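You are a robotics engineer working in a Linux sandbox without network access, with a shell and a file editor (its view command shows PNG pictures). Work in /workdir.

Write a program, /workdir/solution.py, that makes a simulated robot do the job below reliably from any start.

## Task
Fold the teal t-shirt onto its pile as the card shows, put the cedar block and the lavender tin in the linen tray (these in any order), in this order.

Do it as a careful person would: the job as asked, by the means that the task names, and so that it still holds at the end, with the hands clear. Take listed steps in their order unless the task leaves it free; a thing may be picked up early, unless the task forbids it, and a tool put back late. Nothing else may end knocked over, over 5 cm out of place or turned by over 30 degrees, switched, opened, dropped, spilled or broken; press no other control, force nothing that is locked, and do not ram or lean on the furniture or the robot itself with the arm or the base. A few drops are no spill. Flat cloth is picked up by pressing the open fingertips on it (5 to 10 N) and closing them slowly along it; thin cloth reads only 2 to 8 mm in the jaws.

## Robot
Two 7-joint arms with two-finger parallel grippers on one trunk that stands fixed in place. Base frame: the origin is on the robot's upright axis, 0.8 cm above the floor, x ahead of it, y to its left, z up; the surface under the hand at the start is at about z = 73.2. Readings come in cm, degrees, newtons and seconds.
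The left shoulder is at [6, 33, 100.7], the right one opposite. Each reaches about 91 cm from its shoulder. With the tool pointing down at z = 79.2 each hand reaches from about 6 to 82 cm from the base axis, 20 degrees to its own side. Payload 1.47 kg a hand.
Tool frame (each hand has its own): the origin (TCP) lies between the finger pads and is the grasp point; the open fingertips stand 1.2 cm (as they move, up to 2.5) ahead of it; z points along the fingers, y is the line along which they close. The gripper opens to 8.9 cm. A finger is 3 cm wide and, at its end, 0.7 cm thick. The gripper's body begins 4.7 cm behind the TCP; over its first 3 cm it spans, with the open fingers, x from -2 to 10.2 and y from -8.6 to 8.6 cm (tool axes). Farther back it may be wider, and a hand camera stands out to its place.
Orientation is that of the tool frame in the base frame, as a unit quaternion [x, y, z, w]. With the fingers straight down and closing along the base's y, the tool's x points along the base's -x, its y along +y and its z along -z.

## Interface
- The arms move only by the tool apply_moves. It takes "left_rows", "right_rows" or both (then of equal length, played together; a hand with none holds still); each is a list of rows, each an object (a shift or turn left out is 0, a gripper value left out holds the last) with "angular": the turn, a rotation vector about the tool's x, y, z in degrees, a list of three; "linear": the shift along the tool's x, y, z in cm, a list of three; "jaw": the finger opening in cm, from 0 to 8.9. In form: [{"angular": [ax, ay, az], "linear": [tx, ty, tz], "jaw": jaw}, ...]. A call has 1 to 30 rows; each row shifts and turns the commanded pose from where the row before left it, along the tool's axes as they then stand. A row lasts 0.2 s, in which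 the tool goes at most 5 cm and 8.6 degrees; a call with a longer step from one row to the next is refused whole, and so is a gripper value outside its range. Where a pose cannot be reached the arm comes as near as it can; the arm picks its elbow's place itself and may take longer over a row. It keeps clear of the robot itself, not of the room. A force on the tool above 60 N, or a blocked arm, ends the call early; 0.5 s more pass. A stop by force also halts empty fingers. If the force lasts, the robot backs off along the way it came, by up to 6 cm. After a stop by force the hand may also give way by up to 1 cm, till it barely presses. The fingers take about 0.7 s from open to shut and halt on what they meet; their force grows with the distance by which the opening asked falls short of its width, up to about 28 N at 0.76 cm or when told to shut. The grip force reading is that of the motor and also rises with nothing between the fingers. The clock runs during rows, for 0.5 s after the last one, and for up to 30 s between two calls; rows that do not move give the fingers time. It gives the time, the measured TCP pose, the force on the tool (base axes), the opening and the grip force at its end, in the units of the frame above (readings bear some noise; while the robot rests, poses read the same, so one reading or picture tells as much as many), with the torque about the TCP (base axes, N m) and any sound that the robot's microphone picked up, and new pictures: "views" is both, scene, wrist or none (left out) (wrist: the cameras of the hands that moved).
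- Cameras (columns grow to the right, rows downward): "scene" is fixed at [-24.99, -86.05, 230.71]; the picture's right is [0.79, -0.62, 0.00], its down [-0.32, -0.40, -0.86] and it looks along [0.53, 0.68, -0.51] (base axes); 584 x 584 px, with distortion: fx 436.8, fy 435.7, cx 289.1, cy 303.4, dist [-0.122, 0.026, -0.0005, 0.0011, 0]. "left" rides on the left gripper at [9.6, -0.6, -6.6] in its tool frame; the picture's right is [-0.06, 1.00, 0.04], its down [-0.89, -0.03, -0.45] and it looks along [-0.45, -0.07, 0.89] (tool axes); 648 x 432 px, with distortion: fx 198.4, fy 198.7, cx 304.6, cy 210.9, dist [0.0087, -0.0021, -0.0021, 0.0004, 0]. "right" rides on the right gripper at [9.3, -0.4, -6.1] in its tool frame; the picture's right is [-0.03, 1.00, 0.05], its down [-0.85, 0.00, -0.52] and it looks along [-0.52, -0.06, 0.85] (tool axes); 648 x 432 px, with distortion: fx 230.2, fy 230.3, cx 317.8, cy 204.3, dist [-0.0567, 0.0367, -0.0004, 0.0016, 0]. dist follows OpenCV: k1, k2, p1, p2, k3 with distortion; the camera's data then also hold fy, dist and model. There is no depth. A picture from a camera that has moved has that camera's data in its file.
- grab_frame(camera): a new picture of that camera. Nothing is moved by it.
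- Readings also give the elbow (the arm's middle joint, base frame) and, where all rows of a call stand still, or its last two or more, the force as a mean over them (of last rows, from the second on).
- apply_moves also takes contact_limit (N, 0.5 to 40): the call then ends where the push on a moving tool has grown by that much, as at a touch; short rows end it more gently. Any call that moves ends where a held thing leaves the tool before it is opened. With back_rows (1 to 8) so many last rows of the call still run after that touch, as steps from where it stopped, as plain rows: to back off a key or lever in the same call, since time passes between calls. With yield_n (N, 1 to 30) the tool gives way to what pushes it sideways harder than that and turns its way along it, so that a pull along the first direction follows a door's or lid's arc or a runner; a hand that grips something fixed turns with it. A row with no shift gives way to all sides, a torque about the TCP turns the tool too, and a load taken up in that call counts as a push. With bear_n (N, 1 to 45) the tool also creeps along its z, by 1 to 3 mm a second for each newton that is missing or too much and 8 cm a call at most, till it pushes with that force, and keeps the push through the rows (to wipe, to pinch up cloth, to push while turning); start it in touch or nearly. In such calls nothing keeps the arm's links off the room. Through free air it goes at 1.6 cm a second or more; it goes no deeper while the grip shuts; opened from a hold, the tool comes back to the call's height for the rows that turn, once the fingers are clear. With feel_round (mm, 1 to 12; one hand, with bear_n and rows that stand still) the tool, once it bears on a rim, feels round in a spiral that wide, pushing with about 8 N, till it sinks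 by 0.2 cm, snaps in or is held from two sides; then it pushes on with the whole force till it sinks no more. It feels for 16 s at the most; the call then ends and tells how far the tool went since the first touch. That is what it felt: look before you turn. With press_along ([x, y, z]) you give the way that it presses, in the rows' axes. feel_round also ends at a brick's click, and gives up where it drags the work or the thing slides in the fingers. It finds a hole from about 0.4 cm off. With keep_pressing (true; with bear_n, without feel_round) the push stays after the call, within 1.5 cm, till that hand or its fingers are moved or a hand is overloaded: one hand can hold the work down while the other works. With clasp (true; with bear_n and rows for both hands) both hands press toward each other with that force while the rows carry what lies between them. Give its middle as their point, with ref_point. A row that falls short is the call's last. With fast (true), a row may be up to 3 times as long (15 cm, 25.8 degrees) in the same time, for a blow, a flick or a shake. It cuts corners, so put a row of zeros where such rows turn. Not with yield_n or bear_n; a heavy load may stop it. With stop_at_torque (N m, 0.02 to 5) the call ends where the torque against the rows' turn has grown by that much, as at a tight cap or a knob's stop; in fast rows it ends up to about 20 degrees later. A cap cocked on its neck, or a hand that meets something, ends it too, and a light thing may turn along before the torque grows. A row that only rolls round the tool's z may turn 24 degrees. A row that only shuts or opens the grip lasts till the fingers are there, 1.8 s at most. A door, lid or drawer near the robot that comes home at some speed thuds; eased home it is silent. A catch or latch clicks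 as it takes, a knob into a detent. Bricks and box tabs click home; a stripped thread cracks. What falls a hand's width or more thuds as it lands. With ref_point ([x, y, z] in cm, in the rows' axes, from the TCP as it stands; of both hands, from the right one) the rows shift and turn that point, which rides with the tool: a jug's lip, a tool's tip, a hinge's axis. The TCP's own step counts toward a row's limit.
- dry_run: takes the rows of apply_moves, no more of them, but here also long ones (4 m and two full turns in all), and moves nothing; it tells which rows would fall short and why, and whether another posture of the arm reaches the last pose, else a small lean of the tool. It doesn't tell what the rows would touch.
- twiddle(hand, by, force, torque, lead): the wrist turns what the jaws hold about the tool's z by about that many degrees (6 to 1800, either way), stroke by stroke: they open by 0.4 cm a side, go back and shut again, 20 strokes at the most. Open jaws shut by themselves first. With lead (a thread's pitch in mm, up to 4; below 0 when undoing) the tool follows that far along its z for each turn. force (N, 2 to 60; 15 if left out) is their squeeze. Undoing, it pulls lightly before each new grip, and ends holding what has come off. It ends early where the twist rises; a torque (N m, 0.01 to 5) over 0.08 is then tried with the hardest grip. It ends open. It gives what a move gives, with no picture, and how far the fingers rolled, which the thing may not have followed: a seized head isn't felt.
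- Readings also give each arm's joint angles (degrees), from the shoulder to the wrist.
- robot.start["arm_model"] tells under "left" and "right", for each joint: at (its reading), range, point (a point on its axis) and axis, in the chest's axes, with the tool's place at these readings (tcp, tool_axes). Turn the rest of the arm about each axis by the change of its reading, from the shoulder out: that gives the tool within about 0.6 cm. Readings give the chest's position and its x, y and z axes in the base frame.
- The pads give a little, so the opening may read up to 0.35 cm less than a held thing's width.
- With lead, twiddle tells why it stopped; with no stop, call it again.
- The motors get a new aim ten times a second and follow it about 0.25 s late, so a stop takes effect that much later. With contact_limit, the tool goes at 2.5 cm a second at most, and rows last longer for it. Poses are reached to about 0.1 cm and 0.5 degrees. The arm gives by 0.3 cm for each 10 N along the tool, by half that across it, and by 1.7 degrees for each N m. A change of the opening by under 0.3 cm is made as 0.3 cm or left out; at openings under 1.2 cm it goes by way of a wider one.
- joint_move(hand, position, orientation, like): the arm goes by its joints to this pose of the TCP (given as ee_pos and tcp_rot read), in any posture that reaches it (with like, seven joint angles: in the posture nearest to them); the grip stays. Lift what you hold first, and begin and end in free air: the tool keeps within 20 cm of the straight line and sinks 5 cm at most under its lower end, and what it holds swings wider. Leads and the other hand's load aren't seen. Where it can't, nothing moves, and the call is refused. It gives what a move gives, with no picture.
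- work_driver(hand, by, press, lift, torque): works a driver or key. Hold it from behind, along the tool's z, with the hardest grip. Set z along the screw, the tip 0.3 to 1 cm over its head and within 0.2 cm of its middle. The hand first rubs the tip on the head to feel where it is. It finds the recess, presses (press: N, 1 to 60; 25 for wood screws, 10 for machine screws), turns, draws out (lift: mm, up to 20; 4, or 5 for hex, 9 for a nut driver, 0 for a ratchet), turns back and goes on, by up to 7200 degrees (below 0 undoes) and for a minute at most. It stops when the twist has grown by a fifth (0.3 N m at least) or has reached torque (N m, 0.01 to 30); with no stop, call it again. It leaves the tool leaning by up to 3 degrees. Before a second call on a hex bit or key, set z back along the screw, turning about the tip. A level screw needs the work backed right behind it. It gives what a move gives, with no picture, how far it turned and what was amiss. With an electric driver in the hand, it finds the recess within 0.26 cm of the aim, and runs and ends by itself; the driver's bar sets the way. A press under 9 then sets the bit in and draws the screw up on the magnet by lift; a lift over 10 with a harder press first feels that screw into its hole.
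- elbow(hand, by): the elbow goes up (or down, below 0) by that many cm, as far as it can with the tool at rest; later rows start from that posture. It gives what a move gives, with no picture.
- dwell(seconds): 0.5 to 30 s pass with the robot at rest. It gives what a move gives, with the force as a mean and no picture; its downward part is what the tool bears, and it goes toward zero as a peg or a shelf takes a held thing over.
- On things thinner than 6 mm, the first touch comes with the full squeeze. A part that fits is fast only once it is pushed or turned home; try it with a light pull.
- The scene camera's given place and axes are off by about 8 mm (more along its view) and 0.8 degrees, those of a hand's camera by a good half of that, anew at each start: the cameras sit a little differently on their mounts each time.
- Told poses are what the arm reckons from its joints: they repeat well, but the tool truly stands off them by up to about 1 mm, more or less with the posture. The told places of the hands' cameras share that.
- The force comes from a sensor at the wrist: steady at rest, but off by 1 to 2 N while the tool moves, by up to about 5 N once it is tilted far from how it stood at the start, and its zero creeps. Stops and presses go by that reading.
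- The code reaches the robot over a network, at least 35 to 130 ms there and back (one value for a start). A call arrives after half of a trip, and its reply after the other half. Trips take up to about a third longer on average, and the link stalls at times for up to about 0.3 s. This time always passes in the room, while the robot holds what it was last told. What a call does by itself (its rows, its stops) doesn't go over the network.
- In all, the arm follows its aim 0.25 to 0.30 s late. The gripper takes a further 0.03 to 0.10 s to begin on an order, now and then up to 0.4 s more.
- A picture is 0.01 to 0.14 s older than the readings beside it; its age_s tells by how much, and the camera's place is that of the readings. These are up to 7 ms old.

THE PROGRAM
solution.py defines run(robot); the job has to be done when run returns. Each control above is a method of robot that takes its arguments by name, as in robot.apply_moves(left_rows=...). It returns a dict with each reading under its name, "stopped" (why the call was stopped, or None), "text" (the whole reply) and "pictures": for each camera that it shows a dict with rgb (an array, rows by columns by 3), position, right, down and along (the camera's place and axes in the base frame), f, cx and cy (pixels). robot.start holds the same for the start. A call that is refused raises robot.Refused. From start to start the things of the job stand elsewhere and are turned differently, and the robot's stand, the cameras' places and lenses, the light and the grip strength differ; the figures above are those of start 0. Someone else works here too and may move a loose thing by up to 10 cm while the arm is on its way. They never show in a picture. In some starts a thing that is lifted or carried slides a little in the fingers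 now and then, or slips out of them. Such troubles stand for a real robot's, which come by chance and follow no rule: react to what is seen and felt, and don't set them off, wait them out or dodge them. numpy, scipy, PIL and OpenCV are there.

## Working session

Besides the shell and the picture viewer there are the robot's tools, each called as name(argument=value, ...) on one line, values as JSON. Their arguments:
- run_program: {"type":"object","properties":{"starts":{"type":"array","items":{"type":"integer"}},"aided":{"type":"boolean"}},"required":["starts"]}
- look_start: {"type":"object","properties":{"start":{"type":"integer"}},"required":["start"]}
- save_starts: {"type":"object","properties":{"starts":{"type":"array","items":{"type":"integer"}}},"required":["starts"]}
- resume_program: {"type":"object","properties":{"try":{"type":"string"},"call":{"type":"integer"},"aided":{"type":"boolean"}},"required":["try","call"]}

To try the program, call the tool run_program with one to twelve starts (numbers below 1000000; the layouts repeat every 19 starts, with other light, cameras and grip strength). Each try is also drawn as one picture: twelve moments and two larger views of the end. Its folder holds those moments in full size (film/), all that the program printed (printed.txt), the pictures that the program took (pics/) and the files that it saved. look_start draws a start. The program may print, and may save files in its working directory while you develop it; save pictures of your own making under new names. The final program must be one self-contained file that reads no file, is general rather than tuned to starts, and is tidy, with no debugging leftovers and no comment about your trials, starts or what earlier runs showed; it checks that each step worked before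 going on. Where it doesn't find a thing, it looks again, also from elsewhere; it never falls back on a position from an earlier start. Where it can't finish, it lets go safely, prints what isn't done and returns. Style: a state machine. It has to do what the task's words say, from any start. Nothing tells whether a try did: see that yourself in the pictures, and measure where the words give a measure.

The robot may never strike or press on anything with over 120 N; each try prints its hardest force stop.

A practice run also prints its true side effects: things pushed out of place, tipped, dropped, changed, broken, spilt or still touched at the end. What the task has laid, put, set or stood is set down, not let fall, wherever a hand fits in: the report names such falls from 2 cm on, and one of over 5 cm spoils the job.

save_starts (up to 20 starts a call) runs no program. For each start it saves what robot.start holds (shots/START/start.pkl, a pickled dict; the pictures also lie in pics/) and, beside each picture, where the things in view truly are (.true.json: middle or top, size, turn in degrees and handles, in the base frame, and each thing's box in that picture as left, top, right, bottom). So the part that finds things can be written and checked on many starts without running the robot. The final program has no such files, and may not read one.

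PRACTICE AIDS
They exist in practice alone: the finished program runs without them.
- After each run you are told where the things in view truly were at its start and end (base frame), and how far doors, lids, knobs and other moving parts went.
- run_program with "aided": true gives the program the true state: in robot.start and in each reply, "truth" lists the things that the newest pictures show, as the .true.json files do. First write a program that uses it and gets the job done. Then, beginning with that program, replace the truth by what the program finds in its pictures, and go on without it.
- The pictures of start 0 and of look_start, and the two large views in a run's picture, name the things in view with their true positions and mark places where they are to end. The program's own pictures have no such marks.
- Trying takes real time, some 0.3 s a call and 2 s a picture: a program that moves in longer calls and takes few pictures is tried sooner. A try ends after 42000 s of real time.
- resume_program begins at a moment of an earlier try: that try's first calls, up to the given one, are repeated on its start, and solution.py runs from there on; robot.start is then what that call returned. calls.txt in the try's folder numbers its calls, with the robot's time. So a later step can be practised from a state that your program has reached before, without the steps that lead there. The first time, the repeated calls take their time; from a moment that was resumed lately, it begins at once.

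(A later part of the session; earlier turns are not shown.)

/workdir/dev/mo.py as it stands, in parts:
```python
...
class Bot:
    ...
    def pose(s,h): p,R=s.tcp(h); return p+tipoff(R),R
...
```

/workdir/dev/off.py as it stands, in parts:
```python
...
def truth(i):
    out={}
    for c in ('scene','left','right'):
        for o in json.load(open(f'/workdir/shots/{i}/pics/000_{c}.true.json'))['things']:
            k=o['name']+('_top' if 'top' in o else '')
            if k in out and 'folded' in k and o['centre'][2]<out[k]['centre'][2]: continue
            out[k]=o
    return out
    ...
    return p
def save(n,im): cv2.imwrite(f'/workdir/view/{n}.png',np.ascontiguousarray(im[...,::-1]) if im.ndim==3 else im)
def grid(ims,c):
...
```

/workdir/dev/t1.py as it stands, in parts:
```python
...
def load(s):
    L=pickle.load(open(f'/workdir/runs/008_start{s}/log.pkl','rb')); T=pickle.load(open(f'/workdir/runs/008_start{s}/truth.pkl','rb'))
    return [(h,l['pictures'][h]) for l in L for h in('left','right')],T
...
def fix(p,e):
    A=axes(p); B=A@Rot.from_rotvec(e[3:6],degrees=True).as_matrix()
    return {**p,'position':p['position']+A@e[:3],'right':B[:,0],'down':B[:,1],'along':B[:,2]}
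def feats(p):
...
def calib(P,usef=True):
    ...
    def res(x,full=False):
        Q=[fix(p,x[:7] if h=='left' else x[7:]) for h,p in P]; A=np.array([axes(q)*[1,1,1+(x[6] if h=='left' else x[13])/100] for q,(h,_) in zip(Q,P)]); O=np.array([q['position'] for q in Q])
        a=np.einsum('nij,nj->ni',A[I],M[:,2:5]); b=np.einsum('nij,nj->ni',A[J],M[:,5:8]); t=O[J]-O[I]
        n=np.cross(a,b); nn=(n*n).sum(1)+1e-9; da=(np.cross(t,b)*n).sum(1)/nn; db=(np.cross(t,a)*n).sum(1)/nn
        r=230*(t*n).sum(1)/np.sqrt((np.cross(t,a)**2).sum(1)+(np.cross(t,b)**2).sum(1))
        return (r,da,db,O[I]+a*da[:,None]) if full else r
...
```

View /workdir/view/a.png

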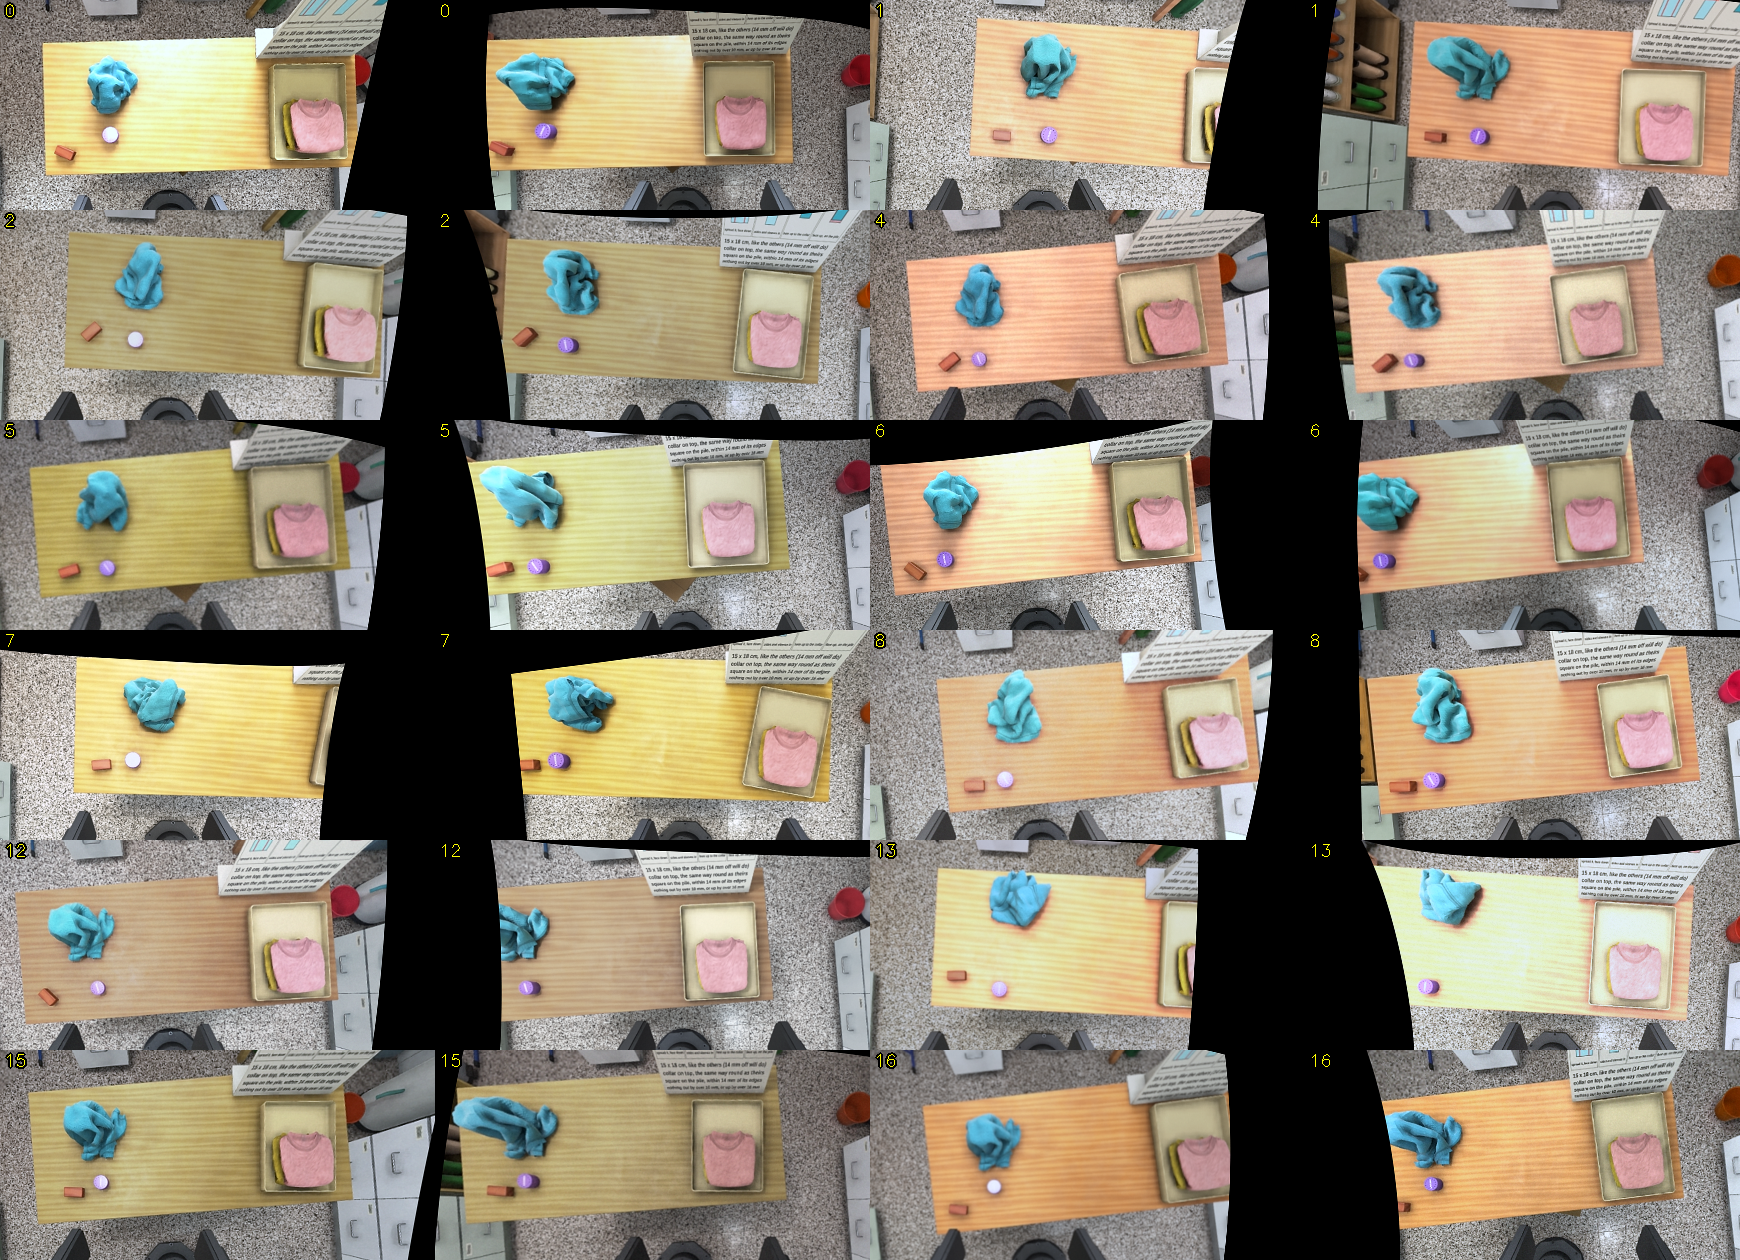

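```bash
mkdir -p /workdir/src; cd /workdir/src
cat > a_base.py <<'E'
"""Folds the teal t-shirt onto its pile, then puts the cedar block and the lavender tin in the tray.

Lengths are in cm, angles in degrees and places in the base frame. Poses of a hand are those of its
fingertips. The job is a state machine (class Job): each state looks, acts and names the next state.
"""
from collections import Counter, namedtuple
import os, pickle, time  #D

import cv2
import numpy as np
from scipy import ndimage
from scipy.optimize import least_squares, minimize
from scipy.spatial.transform import Rotation

HANDS = ("left", "right")
SIDE = {"left": 1, "right": -1}
OTHER = {"left": "right", "right": "left"}
UP = np.array([0.0, 0.0, 1.0])
WIDE = 8.9                  # the jaws' widest opening
FINGER_HALF_WIDTH = 1.45
FINGER_LENGTH = 2.5         # from the TCP to the tips of nearly shut fingers
CAMERA_MOUNT = np.array([9.5, 0.0, -6.4])
CAMERA_DOWN_TILT = 29       # the tilt at which a hand's camera looks straight down
EASY_STRETCH = 61.0
FULL_STRETCH = 63.5
ELBOW_UP = [20, 20, 0, 100, 0, 50, 0]
ROUGH_TABLE_Z = 73.7
T0 = time.time()  #D
START = int(os.getcwd().split('start')[-1].split('_')[0]) if 'start' in os.getcwd() else -1  #D
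np.set_printoptions(precision=1, suppress=True, linewidth=200)  #D
KEPT = [0]  #D
def keep(name, thing):  #D
    KEPT[0] += 1; print('  keep', KEPT[0], name)  #D
    if START >= 0: pickle.dump(thing, open(f'k{KEPT[0]:03d}_{name}.pkl', 'wb'))  #D


class Hitch(Exception):
    """A step did not go as planned."""


# ---------------------------------------------------------------- geometry

def turn(axis, degrees):
    return Rotation.from_euler(axis, degrees, degrees=True).as_matrix()


def heading(degrees):
    return np.array([np.cos(np.radians(degrees)), np.sin(np.radians(degrees))])


def bearing(vector):
    return float(np.degrees(np.arctan2(vector[1], vector[0])))


def wrap(degrees, period=360.0):
    return (degrees + period / 2) % period - period / 2


def length(vector):
    return float(np.linalg.norm(vector))


def unit(vector):
    return np.asarray(vector, float) / max(length(vector), 1e-9)


def at(xy, z):
    return np.array([xy[0], xy[1], z], float)


def blend(axes, other, share):
    """The orientation that lies this share of the way from one to the other."""
    return axes @ Rotation.from_rotvec(Rotation.from_matrix(axes.T @ other).as_rotvec() * share).as_matrix()


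class Frame:
    """A level frame with coordinates (ahead, left)."""

    def __init__(self, origin, yaw):
        self.origin = np.array(origin[:2], float)
        self.yaw = float(yaw)
        self.axes = np.array([heading(yaw), heading(yaw + 90)])
        self.ahead, self.left = self.axes

    def world(self, local):
        return self.origin + np.asarray(local, float) @ self.axes

    def local(self, world):
        return (np.asarray(world, float)[..., :2] - self.origin) @ self.axes.T


# ---------------------------------------------------------------- the arms

Goal = namedtuple("Goal", "tip axes jaw", defaults=(None, None, None))


def aim(yaw, tilt):
    """Tool axes with the fingers tilted from straight down toward yaw, and the camera on that side."""
    return turn("z", yaw) @ turn("y", -tilt) @ np.diag([1.0, -1.0, -1.0])


def tip_offset(axes):
    """From the TCP to the lowest edge of the fingertips."""
    return axes @ [-FINGER_HALF_WIDTH * np.clip(axes[2, 0] / 0.4, -1, 1), 0, FINGER_LENGTH]


def shoulder(hand):
    return np.array([6.0, 33.0 * SIDE[hand], 100.7])


def outward(hand, place):
    """The bearing of a place from a hand's shoulder."""
    return bearing(np.asarray(place)[:2] - shoulder(hand)[:2])


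def stretch(hand, tip, axes):
    """How far the upper arm and the forearm have to span for this pose."""
    wrist = tip - tip_offset(axes) - 24.7 * axes[:, 2] - shoulder(hand)
    along = wrist @ axes[:, 2]
    return float(np.hypot(along, np.sqrt(max(wrist @ wrist - along ** 2, 0)) - 7.6))


def reaching(hand, tip, yaw, least=0, most=55):
    """The axes of this yaw with the least tilt at which the hand reaches the place with ease."""
    choices = [aim(yaw, tilt) for tilt in np.arange(least, most + 1, 2.5)]
    spans = np.array([stretch(hand, tip, axes) for axes in choices])
    return choices[int(np.argmax(spans <= max(EASY_STRETCH, spans.min() + 0.5)))]


def camera_at(place, yaw=0, tilt=CAMERA_DOWN_TILT):
    """The goal that brings a hand's camera to this place, with the fingers out of the way."""
    axes = aim(yaw, tilt)
    return Goal(np.asarray(place, float) - axes @ CAMERA_MOUNT + tip_offset(axes), axes, WIDE)


class Leg:
    """A straight move of one or both hands to their goals; with ramp the jaws move evenly along it."""

    def __init__(self, goals, rows=1, step=4.8, ramp=False):
        self.goals, self.rows, self.step, self.ramp = goals, rows, step, ramp


class Arms:
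    """Moves the hands through legs and keeps the newest readings."""

    def __init__(self, robot):
        self.robot = robot
        self.reply = robot.start
        self.jaw = dict.fromkeys(HANDS, WIDE)
        self.sunk = dict.fromkeys(HANDS, 0.0)   # how far a pressing hand's aim lies under its place

    def axes(self, hand):
        return Rotation.from_quat(self.reply[hand + "_tcp_rot"]).as_matrix()

    def tip(self, hand):
        return np.array(self.reply[hand + "_ee_pos"], float) + tip_offset(self.axes(hand))

    def gap(self, hand):
        return float(self.reply[hand + "_finger_gap"])

    def force(self, hand):
        return np.array(self.reply[hand + "_force"], float)

    def _tracks(self, legs):
        """For each hand that the legs name, its poses row by row, from where it is aimed now."""
        tracks = {hand: [Goal(self.tip(hand) - self.sunk[hand] * UP, self.axes(hand), self.jaw[hand])]
                  for hand in HANDS if any(hand in leg.goals for leg in legs)}
        for leg in legs:
            count, ends = leg.rows, {}
            for hand, track in tracks.items():
                now = track[-1]
                end = Goal(*(old if new is None else new for old, new in zip(now, leg.goals.get(hand, Goal()))))
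                angle = Rotation.from_matrix(now.axes.T @ end.axes).magnitude()
                count = max(count, int(np.ceil(max((length(end.tip - now.tip) + 6 * angle) / leg.step,
                                                   np.degrees(angle) / 8.4))))
                ends[hand] = now, end
            for hand, (now, end) in ends.items():
                for share in np.arange(1, count + 1) / count:
                    jaw = now.jaw + (end.jaw - now.jaw) * share if leg.ramp else end.jaw
                    tracks[hand].append(Goal(now.tip + (end.tip - now.tip) * share,
                                             blend(now.axes, end.axes, share), jaw))
        return tracks

    @staticmethod
    def _rows(track):
        rows = []
        for now, then in zip(track, track[1:]):
            shift = (then.tip - tip_offset(then.axes)) - (now.tip - tip_offset(now.axes))
            row = {"linear": (now.axes.T @ shift).tolist(),
                   "angular": Rotation.from_matrix(now.axes.T @ then.axes).as_rotvec(degrees=True).tolist()}
            if then.jaw != now.jaw:
                row["jaw"] = float(np.clip(then.jaw, 0, WIDE))
            rows.append(row)
        return rows

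    def move(self, *legs, **options):
        """Plays the legs. Tells whether a touch that was asked for ended them; any other stop is a hitch."""
        tracks = self._tracks(legs)
        count = len(next(iter(tracks.values()))) - 1
        t = self.reply['time_s']  #D
        for first in range(0, count, 30):
            parts = {hand: track[first:first + 31] for hand, track in tracks.items()}
            try:
                self.reply = self.robot.apply_moves(
                    **{hand + "_rows": self._rows(part) for hand, part in parts.items()}, **options)
            except self.robot.Refused as refusal:
                raise Hitch(f"a move was refused: {refusal}") from refusal
            self.show(count, t)  #D
            for hand, part in parts.items():
                self.jaw[hand] = part[-1].jaw
                self.sunk[hand] = 0.4 if "bear_n" in options else 0.0
            if self.reply["stopped"] and "contact_limit" in options:
                return True
            if self.reply["stopped"] or "out of reach" in self.reply["text"]:
                raise Hitch(self.reply["stopped"] or "a pose was out of reach")
        return False

    def show(self, count, t):  #D
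        import inspect; L = self.reply; f = inspect.currentframe().f_back.f_back  #D
        print(f"  {f.f_code.co_name} n{count} dt{L['time_s']-t:.1f} t{L['time_s']:.0f} r{time.time()-T0:.0f}", *[f"| {h[0]} {self.tip(h)} F{self.force(h)} {self.gap(h)}" for h in HANDS], 'STOP ' + L['stopped'] if L['stopped'] else '')  #D
        for l in L['text'].split('\n'):  #D
            if not l.startswith(('time_s', 'left_', 'right_', 'chest', 'left joints', 'right joints', 'pictures')): print('     !', l[:220])  #D
    def swing(self, hand, goal):
        """Brings an arm to a goal by its joints, in the posture that leaves it the most room."""
        try:
            self.reply = self.robot.joint_move(
                hand=hand, position=(goal.tip - tip_offset(goal.axes)).tolist(),
                orientation=Rotation.from_matrix(goal.axes).as_quat().tolist(), like=ELBOW_UP)
        except self.robot.Refused as refusal:
            raise Hitch(f"a move by the joints was refused: {refusal}") from refusal
        self.sunk[hand] = 0.0


E
cat > b_eyes.py <<'E'
# ---------------------------------------------------------------- pictures

class Patch:
    """A rectangle of a frame, seen from above as an image whose top is ahead."""

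    def __init__(self, frame, ahead, left, scale):
        self.frame, self.scale = frame, scale
        self.corner = np.array([ahead[1], left[1]], float)
        self.shape = (int((ahead[1] - ahead[0]) * scale), int((left[1] - left[0]) * scale))
        self.places = self.world(np.stack(np.meshgrid(np.arange(self.shape[1]), np.arange(self.shape[0])), -1))

    @classmethod
    def around(cls, place, radius, scale, yaw=0):
        return cls(Frame(place, yaw), (-radius, radius), (-radius, radius), scale)

    def world(self, pixels):
        return self.frame.world(self.corner - np.asarray(pixels, float)[..., ::-1] / self.scale)

    def pixels(self, world):
        return ((self.corner - self.frame.local(world)) * self.scale)[..., ::-1]

    def sample(self, image, world):
        pixels = self.pixels(world)
        values = ndimage.map_coordinates(np.asarray(image, np.float32), pixels.reshape(-1, 2).T[::-1], order=1)
        return values.reshape(pixels.shape[:-1])

    def blobs(self, mask, least):
        """The connected parts of a mask of at least this area, largest first."""
        count, labels, stats, _ = cv2.connectedComponentsWithStats(mask.astype(np.uint8))
        order = sorted(range(1, count), key=lambda index: -stats[index, cv2.CC_STAT_AREA])
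        return [labels == index for index in order if stats[index, cv2.CC_STAT_AREA] >= least * self.scale ** 2]

    def outline(self, mask):
        contours, _ = cv2.findContours(mask.astype(np.uint8), cv2.RETR_EXTERNAL, cv2.CHAIN_APPROX_NONE)
        return self.world(max(contours, key=cv2.contourArea)[:, 0])

    def depth(self, mask):
        """How far inside the mask each pixel lies; below zero outside it."""
        inside, outside = (cv2.distanceTransform(part.astype(np.uint8), cv2.DIST_L2, 5) for part in (mask, ~mask))
        return np.where(mask, inside - 0.5, 0.5 - outside) / self.scale


class View:
    """A picture with its camera's place, set right by the error (shift, turn) of that camera's mount."""

    def __init__(self, picture, error=np.zeros(6), white=np.ones(3)):
        told = np.array([picture["right"], picture["down"], picture["along"]], float).T
        self.position = np.array(picture["position"], float) + told @ error[:3]
        self.axes = told @ Rotation.from_rotvec(error[3:], degrees=True).as_matrix()
        self.focal = np.array([picture["f"], picture.get("fy", picture["f"])], float)
        self.centre = np.array([picture["cx"], picture["cy"]], float)
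        self.distortion = np.array(picture.get("dist", np.zeros(5)), float)
        self.rgb, self.white = np.asarray(picture["rgb"], np.uint8), white

    def project(self, points):
        local = (points - self.position) @ self.axes
        x, y = (local[..., axis] / np.maximum(local[..., 2], 1e-3) for axis in (0, 1))
        k1, k2, p1, p2, k3 = self.distortion
        r2 = x * x + y * y
        gain = 1 + r2 * (k1 + r2 * (k2 + r2 * k3))
        pixels = np.stack([x * gain + 2 * p1 * x * y + p2 * (r2 + 2 * x * x),
                           y * gain + p1 * (r2 + 2 * y * y) + 2 * p2 * x * y], -1) * self.focal + self.centre
        pixels[(r2 > 9) | (1 + r2 * (3 * k1 + r2 * (5 * k2 + 7 * r2 * k3)) < 0.1)] = -1e4
        return pixels

    def rays(self, pixels):
        """The directions of these pixels in the camera's own axes."""
        lens = np.array([[self.focal[0], 0, self.centre[0]], [0, self.focal[1], self.centre[1]], [0, 0, 1]])
        flat = cv2.undistortPointsIter(np.array(pixels, float).reshape(-1, 1, 2), lens, self.distortion,
                                       None, None, (3, 40, 1e-6)).reshape(-1, 2)
        rays = np.column_stack([flat, np.ones(len(flat))])
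        return rays / np.linalg.norm(rays, axis=1, keepdims=True)

    def top(self, patch, z):
        """The patch at this height in true colours; black where the picture does not show it."""
        pixels = self.project(np.dstack([patch.places, np.full(patch.shape, z)])).astype(np.float32)
        image = cv2.remap(self.rgb, pixels, None, cv2.INTER_CUBIC, borderMode=cv2.BORDER_REPLICATE)
        seen = np.all((pixels >= 0) & (pixels <= np.array(self.rgb.shape[1::-1]) - 1), axis=-1)
        return (image * seen[..., None] / self.white).astype(np.float32)


def colour_cast(picture):
    """A camera's colour cast, from the grey floor in the lower half of a picture."""
    rgb = cv2.blur(np.asarray(picture["rgb"], np.uint8), (7, 7))
    floor = rgb[len(rgb) // 2:].reshape(-1, 3).astype(float)
    floor = floor[(floor.min(axis=1) > 50) & (floor.max(axis=1) < 245)]
    return np.median(floor / floor.mean(axis=1, keepdims=True), axis=0) if len(floor) else np.ones(3)


def mount_errors(shots):
    """The errors of the cameras' mounts at which the rays to the same spots in several pictures meet."""
    sift = cv2.SIFT_create(1500, contrastThreshold=0.015, enable_precise_upscale=True)
    features = []
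    for _, picture in shots:
        view = View(picture)
        spots, marks = sift.detectAndCompute(cv2.cvtColor(view.rgb, cv2.COLOR_RGB2GRAY), None)
        features.append((view.rays([spot.pt for spot in spots]), marks))
    pairs = np.array([(i, j, *features[i][0][best.queryIdx], *features[j][0][best.trainIdx])
                      for i in range(len(shots)) for j in range(i)
                      for best, second in cv2.BFMatcher().knnMatch(features[i][1], features[j][1], 2)
                      if best.distance < 0.8 * second.distance])
    first, second = pairs[:, :2].astype(int).T

    def meeting(errors):
        """By how many pixels the rays of each pair miss each other, and how far off and how high they meet."""
        views = [View(picture, errors.reshape(2, 6)[HANDS.index(hand)]) for hand, picture in shots]
        axes, origins = np.array([view.axes for view in views]), np.array([view.position for view in views])
        one = np.einsum("nij,nj->ni", axes[first], pairs[:, 2:5])
        two = np.einsum("nij,nj->ni", axes[second], pairs[:, 5:8])
        base, normal = origins[second] - origins[first], np.cross(one, two)
        miss = (base * normal).sum(1) / np.sqrt((np.cross(base, one) ** 2 + np.cross(base, two) ** 2).sum(1))
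        distance = (np.cross(base, two) * normal).sum(1) / ((normal ** 2).sum(1) + 1e-9)
        return 230 * miss, distance, origins[first, 2] + one[:, 2] * distance

    errors = np.zeros(12)
    for limit, scale in ((12, 2), (1.5, 0.3)):
        miss, distance, height = meeting(errors)
        sound = (np.abs(miss) < limit) & (distance > 15) & (height > -15)
        weight = np.where(height[sound] > ROUGH_TABLE_Z - 10, 1.0, 0.3)
        errors = least_squares(lambda trial: np.concatenate([meeting(trial)[0][sound] * weight, 0.8 * trial]),
                               errors, loss="soft_l1", f_scale=scale, max_nfev=15).x
    return dict(zip(HANDS, errors.reshape(2, 6)))


# ---------------------------------------------------------------- finding things

def coloured(image, hue, spread, saturation):
    hsv = cv2.cvtColor(cv2.GaussianBlur(image, (0, 0), 1.0), cv2.COLOR_RGB2HSV)
    return (np.abs(wrap(hsv[..., 0] - hue)) < spread) & (hsv[..., 1] > saturation) & (hsv[..., 2] > 25)


def is_teal(image):
    return coloured(image, 178, 37, 0.22)


def is_wood(image):
    return coloured(image, 45, 45, 0.13) & (image[..., 0] > 90)


def is_pink(image):
    return coloured(image, 345, 35, 0.09)


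def is_lavender(image):
    return coloured(image, 275, 35, 0.15)


def box_of(points):
    """The frame (long side ahead) and the size of the least rectangle round these points."""
    centre, size, yaw = cv2.minAreaRect(np.asarray(points, np.float32))
    return Frame(centre, yaw if size[0] >= size[1] else yaw + 90), np.sort(size)[::-1]


def strongest_step(patch, image, origin, yaw, offsets, half_length):
    """Among straight lines across this heading, the offset and size of the greatest rise of the image."""
    grid = np.stack(np.meshgrid(offsets, np.linspace(-half_length, half_length, 40), indexing="ij"), -1)
    frame = Frame(origin, yaw)
    rise = patch.sample(image, frame.world(grid + [0.25, 0])) - patch.sample(image, frame.world(grid - [0.25, 0]))
    steps = np.sort(rise, axis=1)[:, 6:-6].mean(axis=1)
    return float(offsets[np.argmax(steps)]), float(steps.max())


def find_table_edge(views, z):
    """A frame on the table's near edge that heads across the table."""
    patch = Patch(Frame((0, 0), 0), (25, 75), (-40, 40), 4)
    tops = [view.top(patch, z) for view in views]
    warmth = cv2.GaussianBlur(sum((top[..., 0] - top[..., 2]) / (top[..., 0] + 30) for top in tops), (0, 0), 1.5)
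    yaw, (offset, _) = max(((yaw, strongest_step(patch, warmth, (0, 0), yaw, np.arange(35, 65, 0.25), 28))
                            for yaw in np.arange(-20, 20.1, 0.5)), key=lambda found: found[1][1])
    return Frame(offset * heading(yaw), yaw)


Pile = namedtuple("Pile", "frame size top")       # the frame heads toward the collar
Tray = namedtuple("Tray", "frame size")           # its inside; the frame heads away from the robot
Thing = namedtuple("Thing", "frame size")         # the frame heads along the long side


def find_pile(views, z, yaw):
    """The pile, seen from above in the first view; a second view gives its height."""
    def silhouette(view, patch, height):
        blobs = patch.blobs(ndimage.binary_opening(is_pink(view.top(patch, height)), iterations=2), 150)
        return next((blob for blob in blobs if blob.sum() < 450 * patch.scale ** 2), np.zeros(patch.shape, bool))

    table = Patch(Frame((0, 0), 0), (40, 95), (-70, 70), 3)
    rough = silhouette(views[0], table, z + 4)
    if not rough.any():
        return None
    patch = Patch.around(table.places[rough].mean(axis=0), 15, 8)
    top = min(z + np.arange(2, 7, 0.2), key=lambda height: abs(height - z - 4) + np.sum(
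        silhouette(views[0], patch, height) ^ silhouette(views[-1], patch, height)))
    mask = ndimage.binary_fill_holes(silhouette(views[0], patch, top))
    if not mask.any():
        return None
    points = patch.places[mask][::7]
    middle = points.mean(axis=0)
    frame = max((Frame(middle, yaw + off) for off in np.arange(-30, 30.1, 0.5)),
                key=lambda trial: patch.sample(mask, trial.world(trial.local(points) * [1, -1])).sum())
    outline = frame.local(patch.outline(mask))
    frame = Frame(frame.world((outline.min(axis=0) + outline.max(axis=0)) / 2), frame.yaw)
    grey = cv2.GaussianBlur(views[0].top(patch, top).mean(axis=2), (0, 0), 1.5)
    end = np.stack(np.meshgrid(np.arange(1.5, 6.5, 0.2), np.arange(-2.5, 2.6, 0.5)), -1)
    seams = [np.abs(np.diff(patch.sample(grey, frame.world(way * end)).mean(axis=0), 2)).sum() for way in (1, -1)]
    print('  pile seams', np.array(seams))  #D
    return Pile(Frame(frame.origin, frame.yaw + 180 * (seams[1] > 1.5 * seams[0])), np.ptp(outline, axis=0), top)


def find_tray(view, z, middle, yaw):
    """The tray round this place, by the step from its shaded inner walls to its bright rim."""
    patch = Patch.around(middle, 30, 8)
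    brightness = np.log(view.top(patch, z + 2.2)[..., 1] + 20)
    reaches = (np.arange(9, 26, 0.1), np.arange(9, 16, 0.1)) * 2
    yaw, walls = max(((trial, np.array([strongest_step(patch, brightness, middle, trial + 90 * side, reach, 9)
                                        for side, reach in enumerate(reaches)]))
                      for trial in yaw + np.arange(-15, 15.1, 1.0)), key=lambda found: found[1][:, 1].sum())
    far, left, near, right = walls[:, 0]
    centre = Frame(middle, yaw).world([(far - near) / 2, (left - right) / 2])
    return Tray(Frame(centre, yaw), np.array([far + near, left + right]))


def find_tin(view, patch, z, allowed):
    mask = ndimage.binary_fill_holes(is_lavender(view.top(patch, z + 1.4)) & allowed)
    for blob in patch.blobs(mask, 6):
        centre, radius = cv2.minEnclosingCircle(patch.outline(blob).astype(np.float32))
        if 1.8 < radius < 4.2:
            return Thing(Frame(centre, 0), np.full(2, 2 * radius))
    return None


def find_block(view, patch, z, allowed):
    """The block is the sharp-edged oblong that is redder than the wood round it."""
    top = view.top(patch, z + 1.4)
    smooth = cv2.GaussianBlur(top, (0, 0), 0.12 * patch.scale) + 10
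    redness = np.log(smooth[..., 0] / smooth[..., 1]) - 0.3 * np.log(smooth[..., 1])
    warm = coloured(top, 25, 45, 0.1) & allowed
    if not warm.any():
        return None
    found, best = None, 0.03
    for level in np.median(redness[warm]) + np.arange(0.03, 0.5, 0.025):
        mask = ndimage.binary_opening((redness > level) & warm, iterations=max(1, int(0.3 * patch.scale)))
        for blob in patch.blobs(mask, 8):
            frame, size = box_of(patch.outline(blob))
            filled = ndimage.binary_fill_holes(blob).sum() / patch.scale ** 2 / np.prod(size + 1 / patch.scale)
            if 4.5 < size[0] < 8.5 and 1.6 < size[1] < 5.2 and filled > 0.75:
                depth = patch.depth(blob)
                inner, outer = (depth > 0) & (depth < 0.5), (depth < 0) & (depth > -0.5)
                score = (np.median(redness[inner]) - np.percentile(redness[outer], 70)) * filled ** 3
                if score > best and warm[outer].mean() > 0.6:
                    found, best = Thing(frame, size), score
    return found


E
cat > ../dev/lib.py <<'E'
import json,glob,sys
for f in sorted(glob.glob('/workdir/src/[a-y]_*.py')): exec(compile(open(f).read(),f,'exec'))
import __main__
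for k,v in list(globals().items()):
    if isinstance(v,type): setattr(__main__,k,v)
def save(n,im): im=np.clip(im,0,255).astype(np.uint8); cv2.imwrite(f'/workdir/view/{n}.png',np.ascontiguousarray(im[...,::-1]) if im.ndim==3 else im)
def grid(ims,c):
    h=max(i.shape[0] for i in ims);w=max(i.shape[1] for i in ims)
    ims=[np.pad(i,((0,h-i.shape[0]),(0,w-i.shape[1]),(0,0))) for i in ims]
    ims+= [np.zeros_like(ims[0])]*(-len(ims)%c)
    return np.vstack([np.hstack(ims[i:i+c]) for i in range(0,len(ims),c)])
def u8(im): return np.ascontiguousarray(np.clip(im,0,255).astype(np.uint8))
def label(im,t):
    im=u8(im); cv2.putText(im,str(t),(3,13),0,.45,(0,0,0),3); cv2.putText(im,str(t),(3,13),0,.45,(255,255,255),1); return im
def poly(im,patch,pts,c=(255,0,0),closed=True): cv2.polylines(im,[np.round(patch.pixels(pts)*16).astype(np.int32)],closed,c,1,cv2.LINE_AA,4)
def rect(fr,size): return fr.world(np.array([[1,1],[1,-1],[-1,-1],[-1,1]])*np.asarray(size)/2)
E
cd ../dev; cat > t3.py <<'E'
from lib import *
np.set_printoptions(precision=2)
ims=[]
for s in [0,1,2,4,5,6,7,8,12,13,15,16]:
    L=pickle.load(open(f'/workdir/runs/008_start{s}/log.pkl','rb')); T=pickle.load(open(f'/workdir/runs/008_start{s}/truth.pkl','rb'))
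    P=[(h,l['pictures'][h]) for l in L for h in HANDS]
    g=lambda n:max([o for o in T if n in o['name'] and 'centre' in o],key=lambda o:o['centre'][2])
    t=time.time(); E=mount_errors(P); W={h:colour_cast(p) for h,p in P[:2]}; V=[View(p,E[h],W[h]) for h,p in P]
    z=g('tin')['foot_top_z'][0]+.05
    e=find_table_edge(V[:2],z); pile=find_pile([V[3],V[0] if s not in(1,7,13,16) else V[1]],z,e.yaw); tray=find_tray(V[3],z,pile.frame.origin,e.yaw)
    pa=Patch(e,(-3,50),(-70,65),4); al=pa.frame.local(pa.places)[...,0]>0
    im=u8(np.where(pa.places[...,1:]>0,V[0].top(pa,z+2),V[1].top(pa,z+2))); poly(im,pa,e.world([[0,-60],[0,60]])); poly(im,pa,rect(*tray),(0,0,255)); poly(im,pa,rect(*pile[:2]),(0,0,0))
    def d(th,n,per=90): 
        if th is None: return 'NONE'
        o=g(n); return f"{th.frame.origin-o['centre'][:2]} {wrap(th.frame.yaw-o['yaw'],per):.0f} {np.sort(th.size)-np.sort(o['size'][:2])}"
    pc=Patch.around(g('block')['centre'],15,8); pt=Patch.around(g('tin')['centre'],15,8)
    print(s,f'{e.yaw} pile',d(pile,'folded'),f'{pile.top-z:.1f} tray',d(tray,'tray'),'\n   tin',d(find_tin(V[0],pa,z,al),'tin'),d(find_tin(V[2],pt,z,True),'tin'),'blk',d(find_block(V[0],pa,z,al),'block'),d(find_block(V[2],pc,z,True),'block'),f'{time.time()-t:.1f}')
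    ims.append(label(im,s))
save('a',grid(ims,3))
E
python3 t3.py
```

```text
  pile seams [30.59  6.74]
0 1.5 pile [-0.18  0.14] 1 [-0.45 -0.67] 3.6 tray [2.16 0.2 ] -0 [-0.7  3.6] 
   tin NONE [ 0.15 -0.13] 24 [0.25 0.15] blk [-0.06 -0.18] 0 [0.26 0.66] [-0.23  0.03] -1 [-0.09  0.29] 1.5
  pile seams [31.84  6.63]Traceback (most recent call last):
  File "/workdir/dev/t3.py", line 17, in <module>
    print(s,f'{e.yaw} pile',d(pile,'folded'),f'{pile.top-z:.1f} tray',d(tray,'tray'),'\n   tin',d(find_tin(V[0],pa,z,al),'tin'),d(find_tin(V[2],pt,z,True),'tin'),'blk',d(find_block(V[0],pa,z,al),'block'),d(find_block(V[2],pc,z,True),'block'),f'{time.time()-t:.1f}')
                                                                      ~^^^^^^^^^^^^^
  File "/workdir/dev/t3.py", line 15, in d
    o=g(n); return f"{th.frame.origin-o['centre'][:2]} {wrap(th.frame.yaw-o['yaw'],per):.0f} {np.sort(th.size)-np.sort(o['size'][:2])}"
  File "/workdir/dev/t3.py", line 7, in <lambda>
    g=lambda n:max([o for o in T if n in o['name'] and 'centre' in o],key=lambda o:o['centre'][2])
               ~~~^^^^^^^^^^^^^^^^^^^^^^^^^^^^^^^^^^^^^^^^^^^^^^^^^^^^^^^^^^^^^^^^^^^^^^^^^^^^^^^^
ValueError: max() iterable argument is empty
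```

```bash
cd /workdir/dev; sed -i "s|    P=\[(h,l|    T+=[o for c in ('scene','left','right') for o in json.load(open(f'/workdir/shots/{s}/pics/000_{c}.true.json'))['things']]+[o for l in L for o in l.get('truth',[])]\n    P=[(h,l|" t3.py; python3 t3.py
```

```text
  pile seams [30.59  6.74]
0 1.5 pile [-0.18  0.14] 1 [-0.45 -0.67] 3.6 tray [2.16 0.2 ] -0 [-0.7  3.6] 
   tin NONE [ 0.15 -0.13] 24 [0.25 0.15] blk [-0.06 -0.18] 0 [0.26 0.66] [-0.23  0.03] -1 [-0.09  0.29] 1.5
  pile seams [31.84  6.63]
1 -3.0 pile [-0.26  0.01] 1 [-0.43 -0.8 ] 3.8 tray [ 1.11 -0.04] 0 [-0.8  1.7] 
   tin [ 0.06 -0.16] 18 [0.16 0.06] [-0.01 -0.28] 18 [0.37 0.27] blk [0.08 0.11] 2 [0.5  0.05] [-0.13  0.14] 1 [0.51 0.48] 1.5
  pile seams [39.11  8.14]
2 -2.5 pile [-0.14 -0.09] 2 [-0.39 -0.61] 4.2 tray [ 1.59 -0.21] 0 [-0.1  3.2] 
   tin NONE [ 0.06 -0.24] -10 [0.39 0.29] blk [-0.1   0.16] 0 [0.77 0.34] [-0.08  0.11] 1 [0.8  0.43] 1.5
  pile seams [30.01  7.08]
4 5.5 pile [-0.22 -0.01] 2 [-0.25 -0.44] 3.4 tray [1.2  0.16] -0 [-0.7  1.7] 
   tin [0.02 0.11] -20 [ 0.04 -0.06] [-0.06  0.01] -20 [0.21 0.11] blk [-0.09 -0.21] -2 [0.34 0.33] [-0.23  0.06] -1 [0.28 0.04] 1.5
  pile seams [41.29  6.85]
5 5.0 pile [ 0.24 -0.06] 2 [-0.38 -0.66] 3.6 tray [0.8  0.02] 0 [-0.7 -0.1] 
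   tin [0.09 0.23] -36 [0.43 0.33] [ 0.08 -0.13] -36 [0.45 0.35] blk [ 0.15 -0.05] 0 [0.46 0.61] [0.06 0.08] -1 [0.34 0.3 ] 1.5
  pile seams [28.68  5.29]
6 6.5 pile [-0.1   0.09] 2 [-0.42 -0.64] 4.0 tray [1.31 0.3 ] 0 [-0.5  2.2] 
   tin [0.19 0.16] -11 [0.64 0.44] [ 0.09 -0.12] -11 [0.44 0.24] blk [0.09 0.02] -1 [0.59 0.77] [-0.07  0.03] 0 [0.35 0.33] 1.4
  pile seams [31.96  6.21]
7 -1.5 pile [-0.1  -0.17] 1 [-0.4  -0.77] 3.8 tray [ 0.07 -0.11] 0 [-0.7 -0.7] 
   tin NONE [ 0.13 -0.18] -6 [0.23 0.13] blk [-0.34 -0.02] -6 [0.8  0.35] [-0.17  0.05] 0 [0.5  0.46] 1.4
  pile seams [31.11  7.3 ]
8 6.0 pile [-0.16 -0.14] 2 [-0.43 -0.58] 3.8 tray [0.96 0.11] 0 [-0.8  1.3] 
   tin [-0.05 -0.03] -29 [-0.01 -0.11] [ 0.08 -0.19] -29 [0.35 0.25] blk [-0.41 -0.29] 4 [1.35 0.6 ] NONE 1.4
  pile seams [33.66  6.92]
12 4.5 pile [-0.05  0.2 ] 1 [-0.48 -0.66] 3.8 tray [1.72 0.28] -0 [-0.8  2.8] 
   tin [0.16 0.15] -17 [0.32 0.22] [ 0.11 -0.12] -17 [0.37 0.27] blk [ 0.19 -0.26] 0 [0.77 0.64] [ 0.03 -0.16] -1 [0.45 0.59] 1.4
  pile seams [38.92  8.  ]
13 -3.0 pile [0.03 0.22] 1 [-2.4  -2.85] 6.8 tray [0.45 0.19] 0 [-0.7  0.2] 
   tin [-0.23  0.15] 7 [-0.06 -0.16] [-0.25 -0.2 ] 7 [0.38 0.28] blk [-0.77 -0.11] -4 [0.75 0.4 ] [-0.56 -0.06] -1 [0.62 0.78] 1.5
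  pile seams [29.01  8.03]
15 5.0 pile [-0.21  0.06] 0 [-0.35 -0.65] 3.8 tray [1.44 0.01] 0 [-0.4  2.5] 
   tin [0.05 0.34] 1 [0.28 0.18] [ 0.14 -0.06] 1 [0.36 0.26] blk [0.05 0.07] 1 [0.33 0.87] [-0.01  0.22] -0 [0.27 0.51] 1.4
  pile seams [34.58  9.31]
16 6.5 pile [ 0.07 -0.19] 0 [-0.64 -0.92] 3.2 tray [ 0.45 -0.04] 0 [-1.2 -0.7] 
   tin NONE [-0.45 -0.13] -5 [0.27 0.17] blk [-0.53 -0.34] 3 [0.48 0.51] [-0.47 -0.28] 4 [0.44 0.36] 1.4
```

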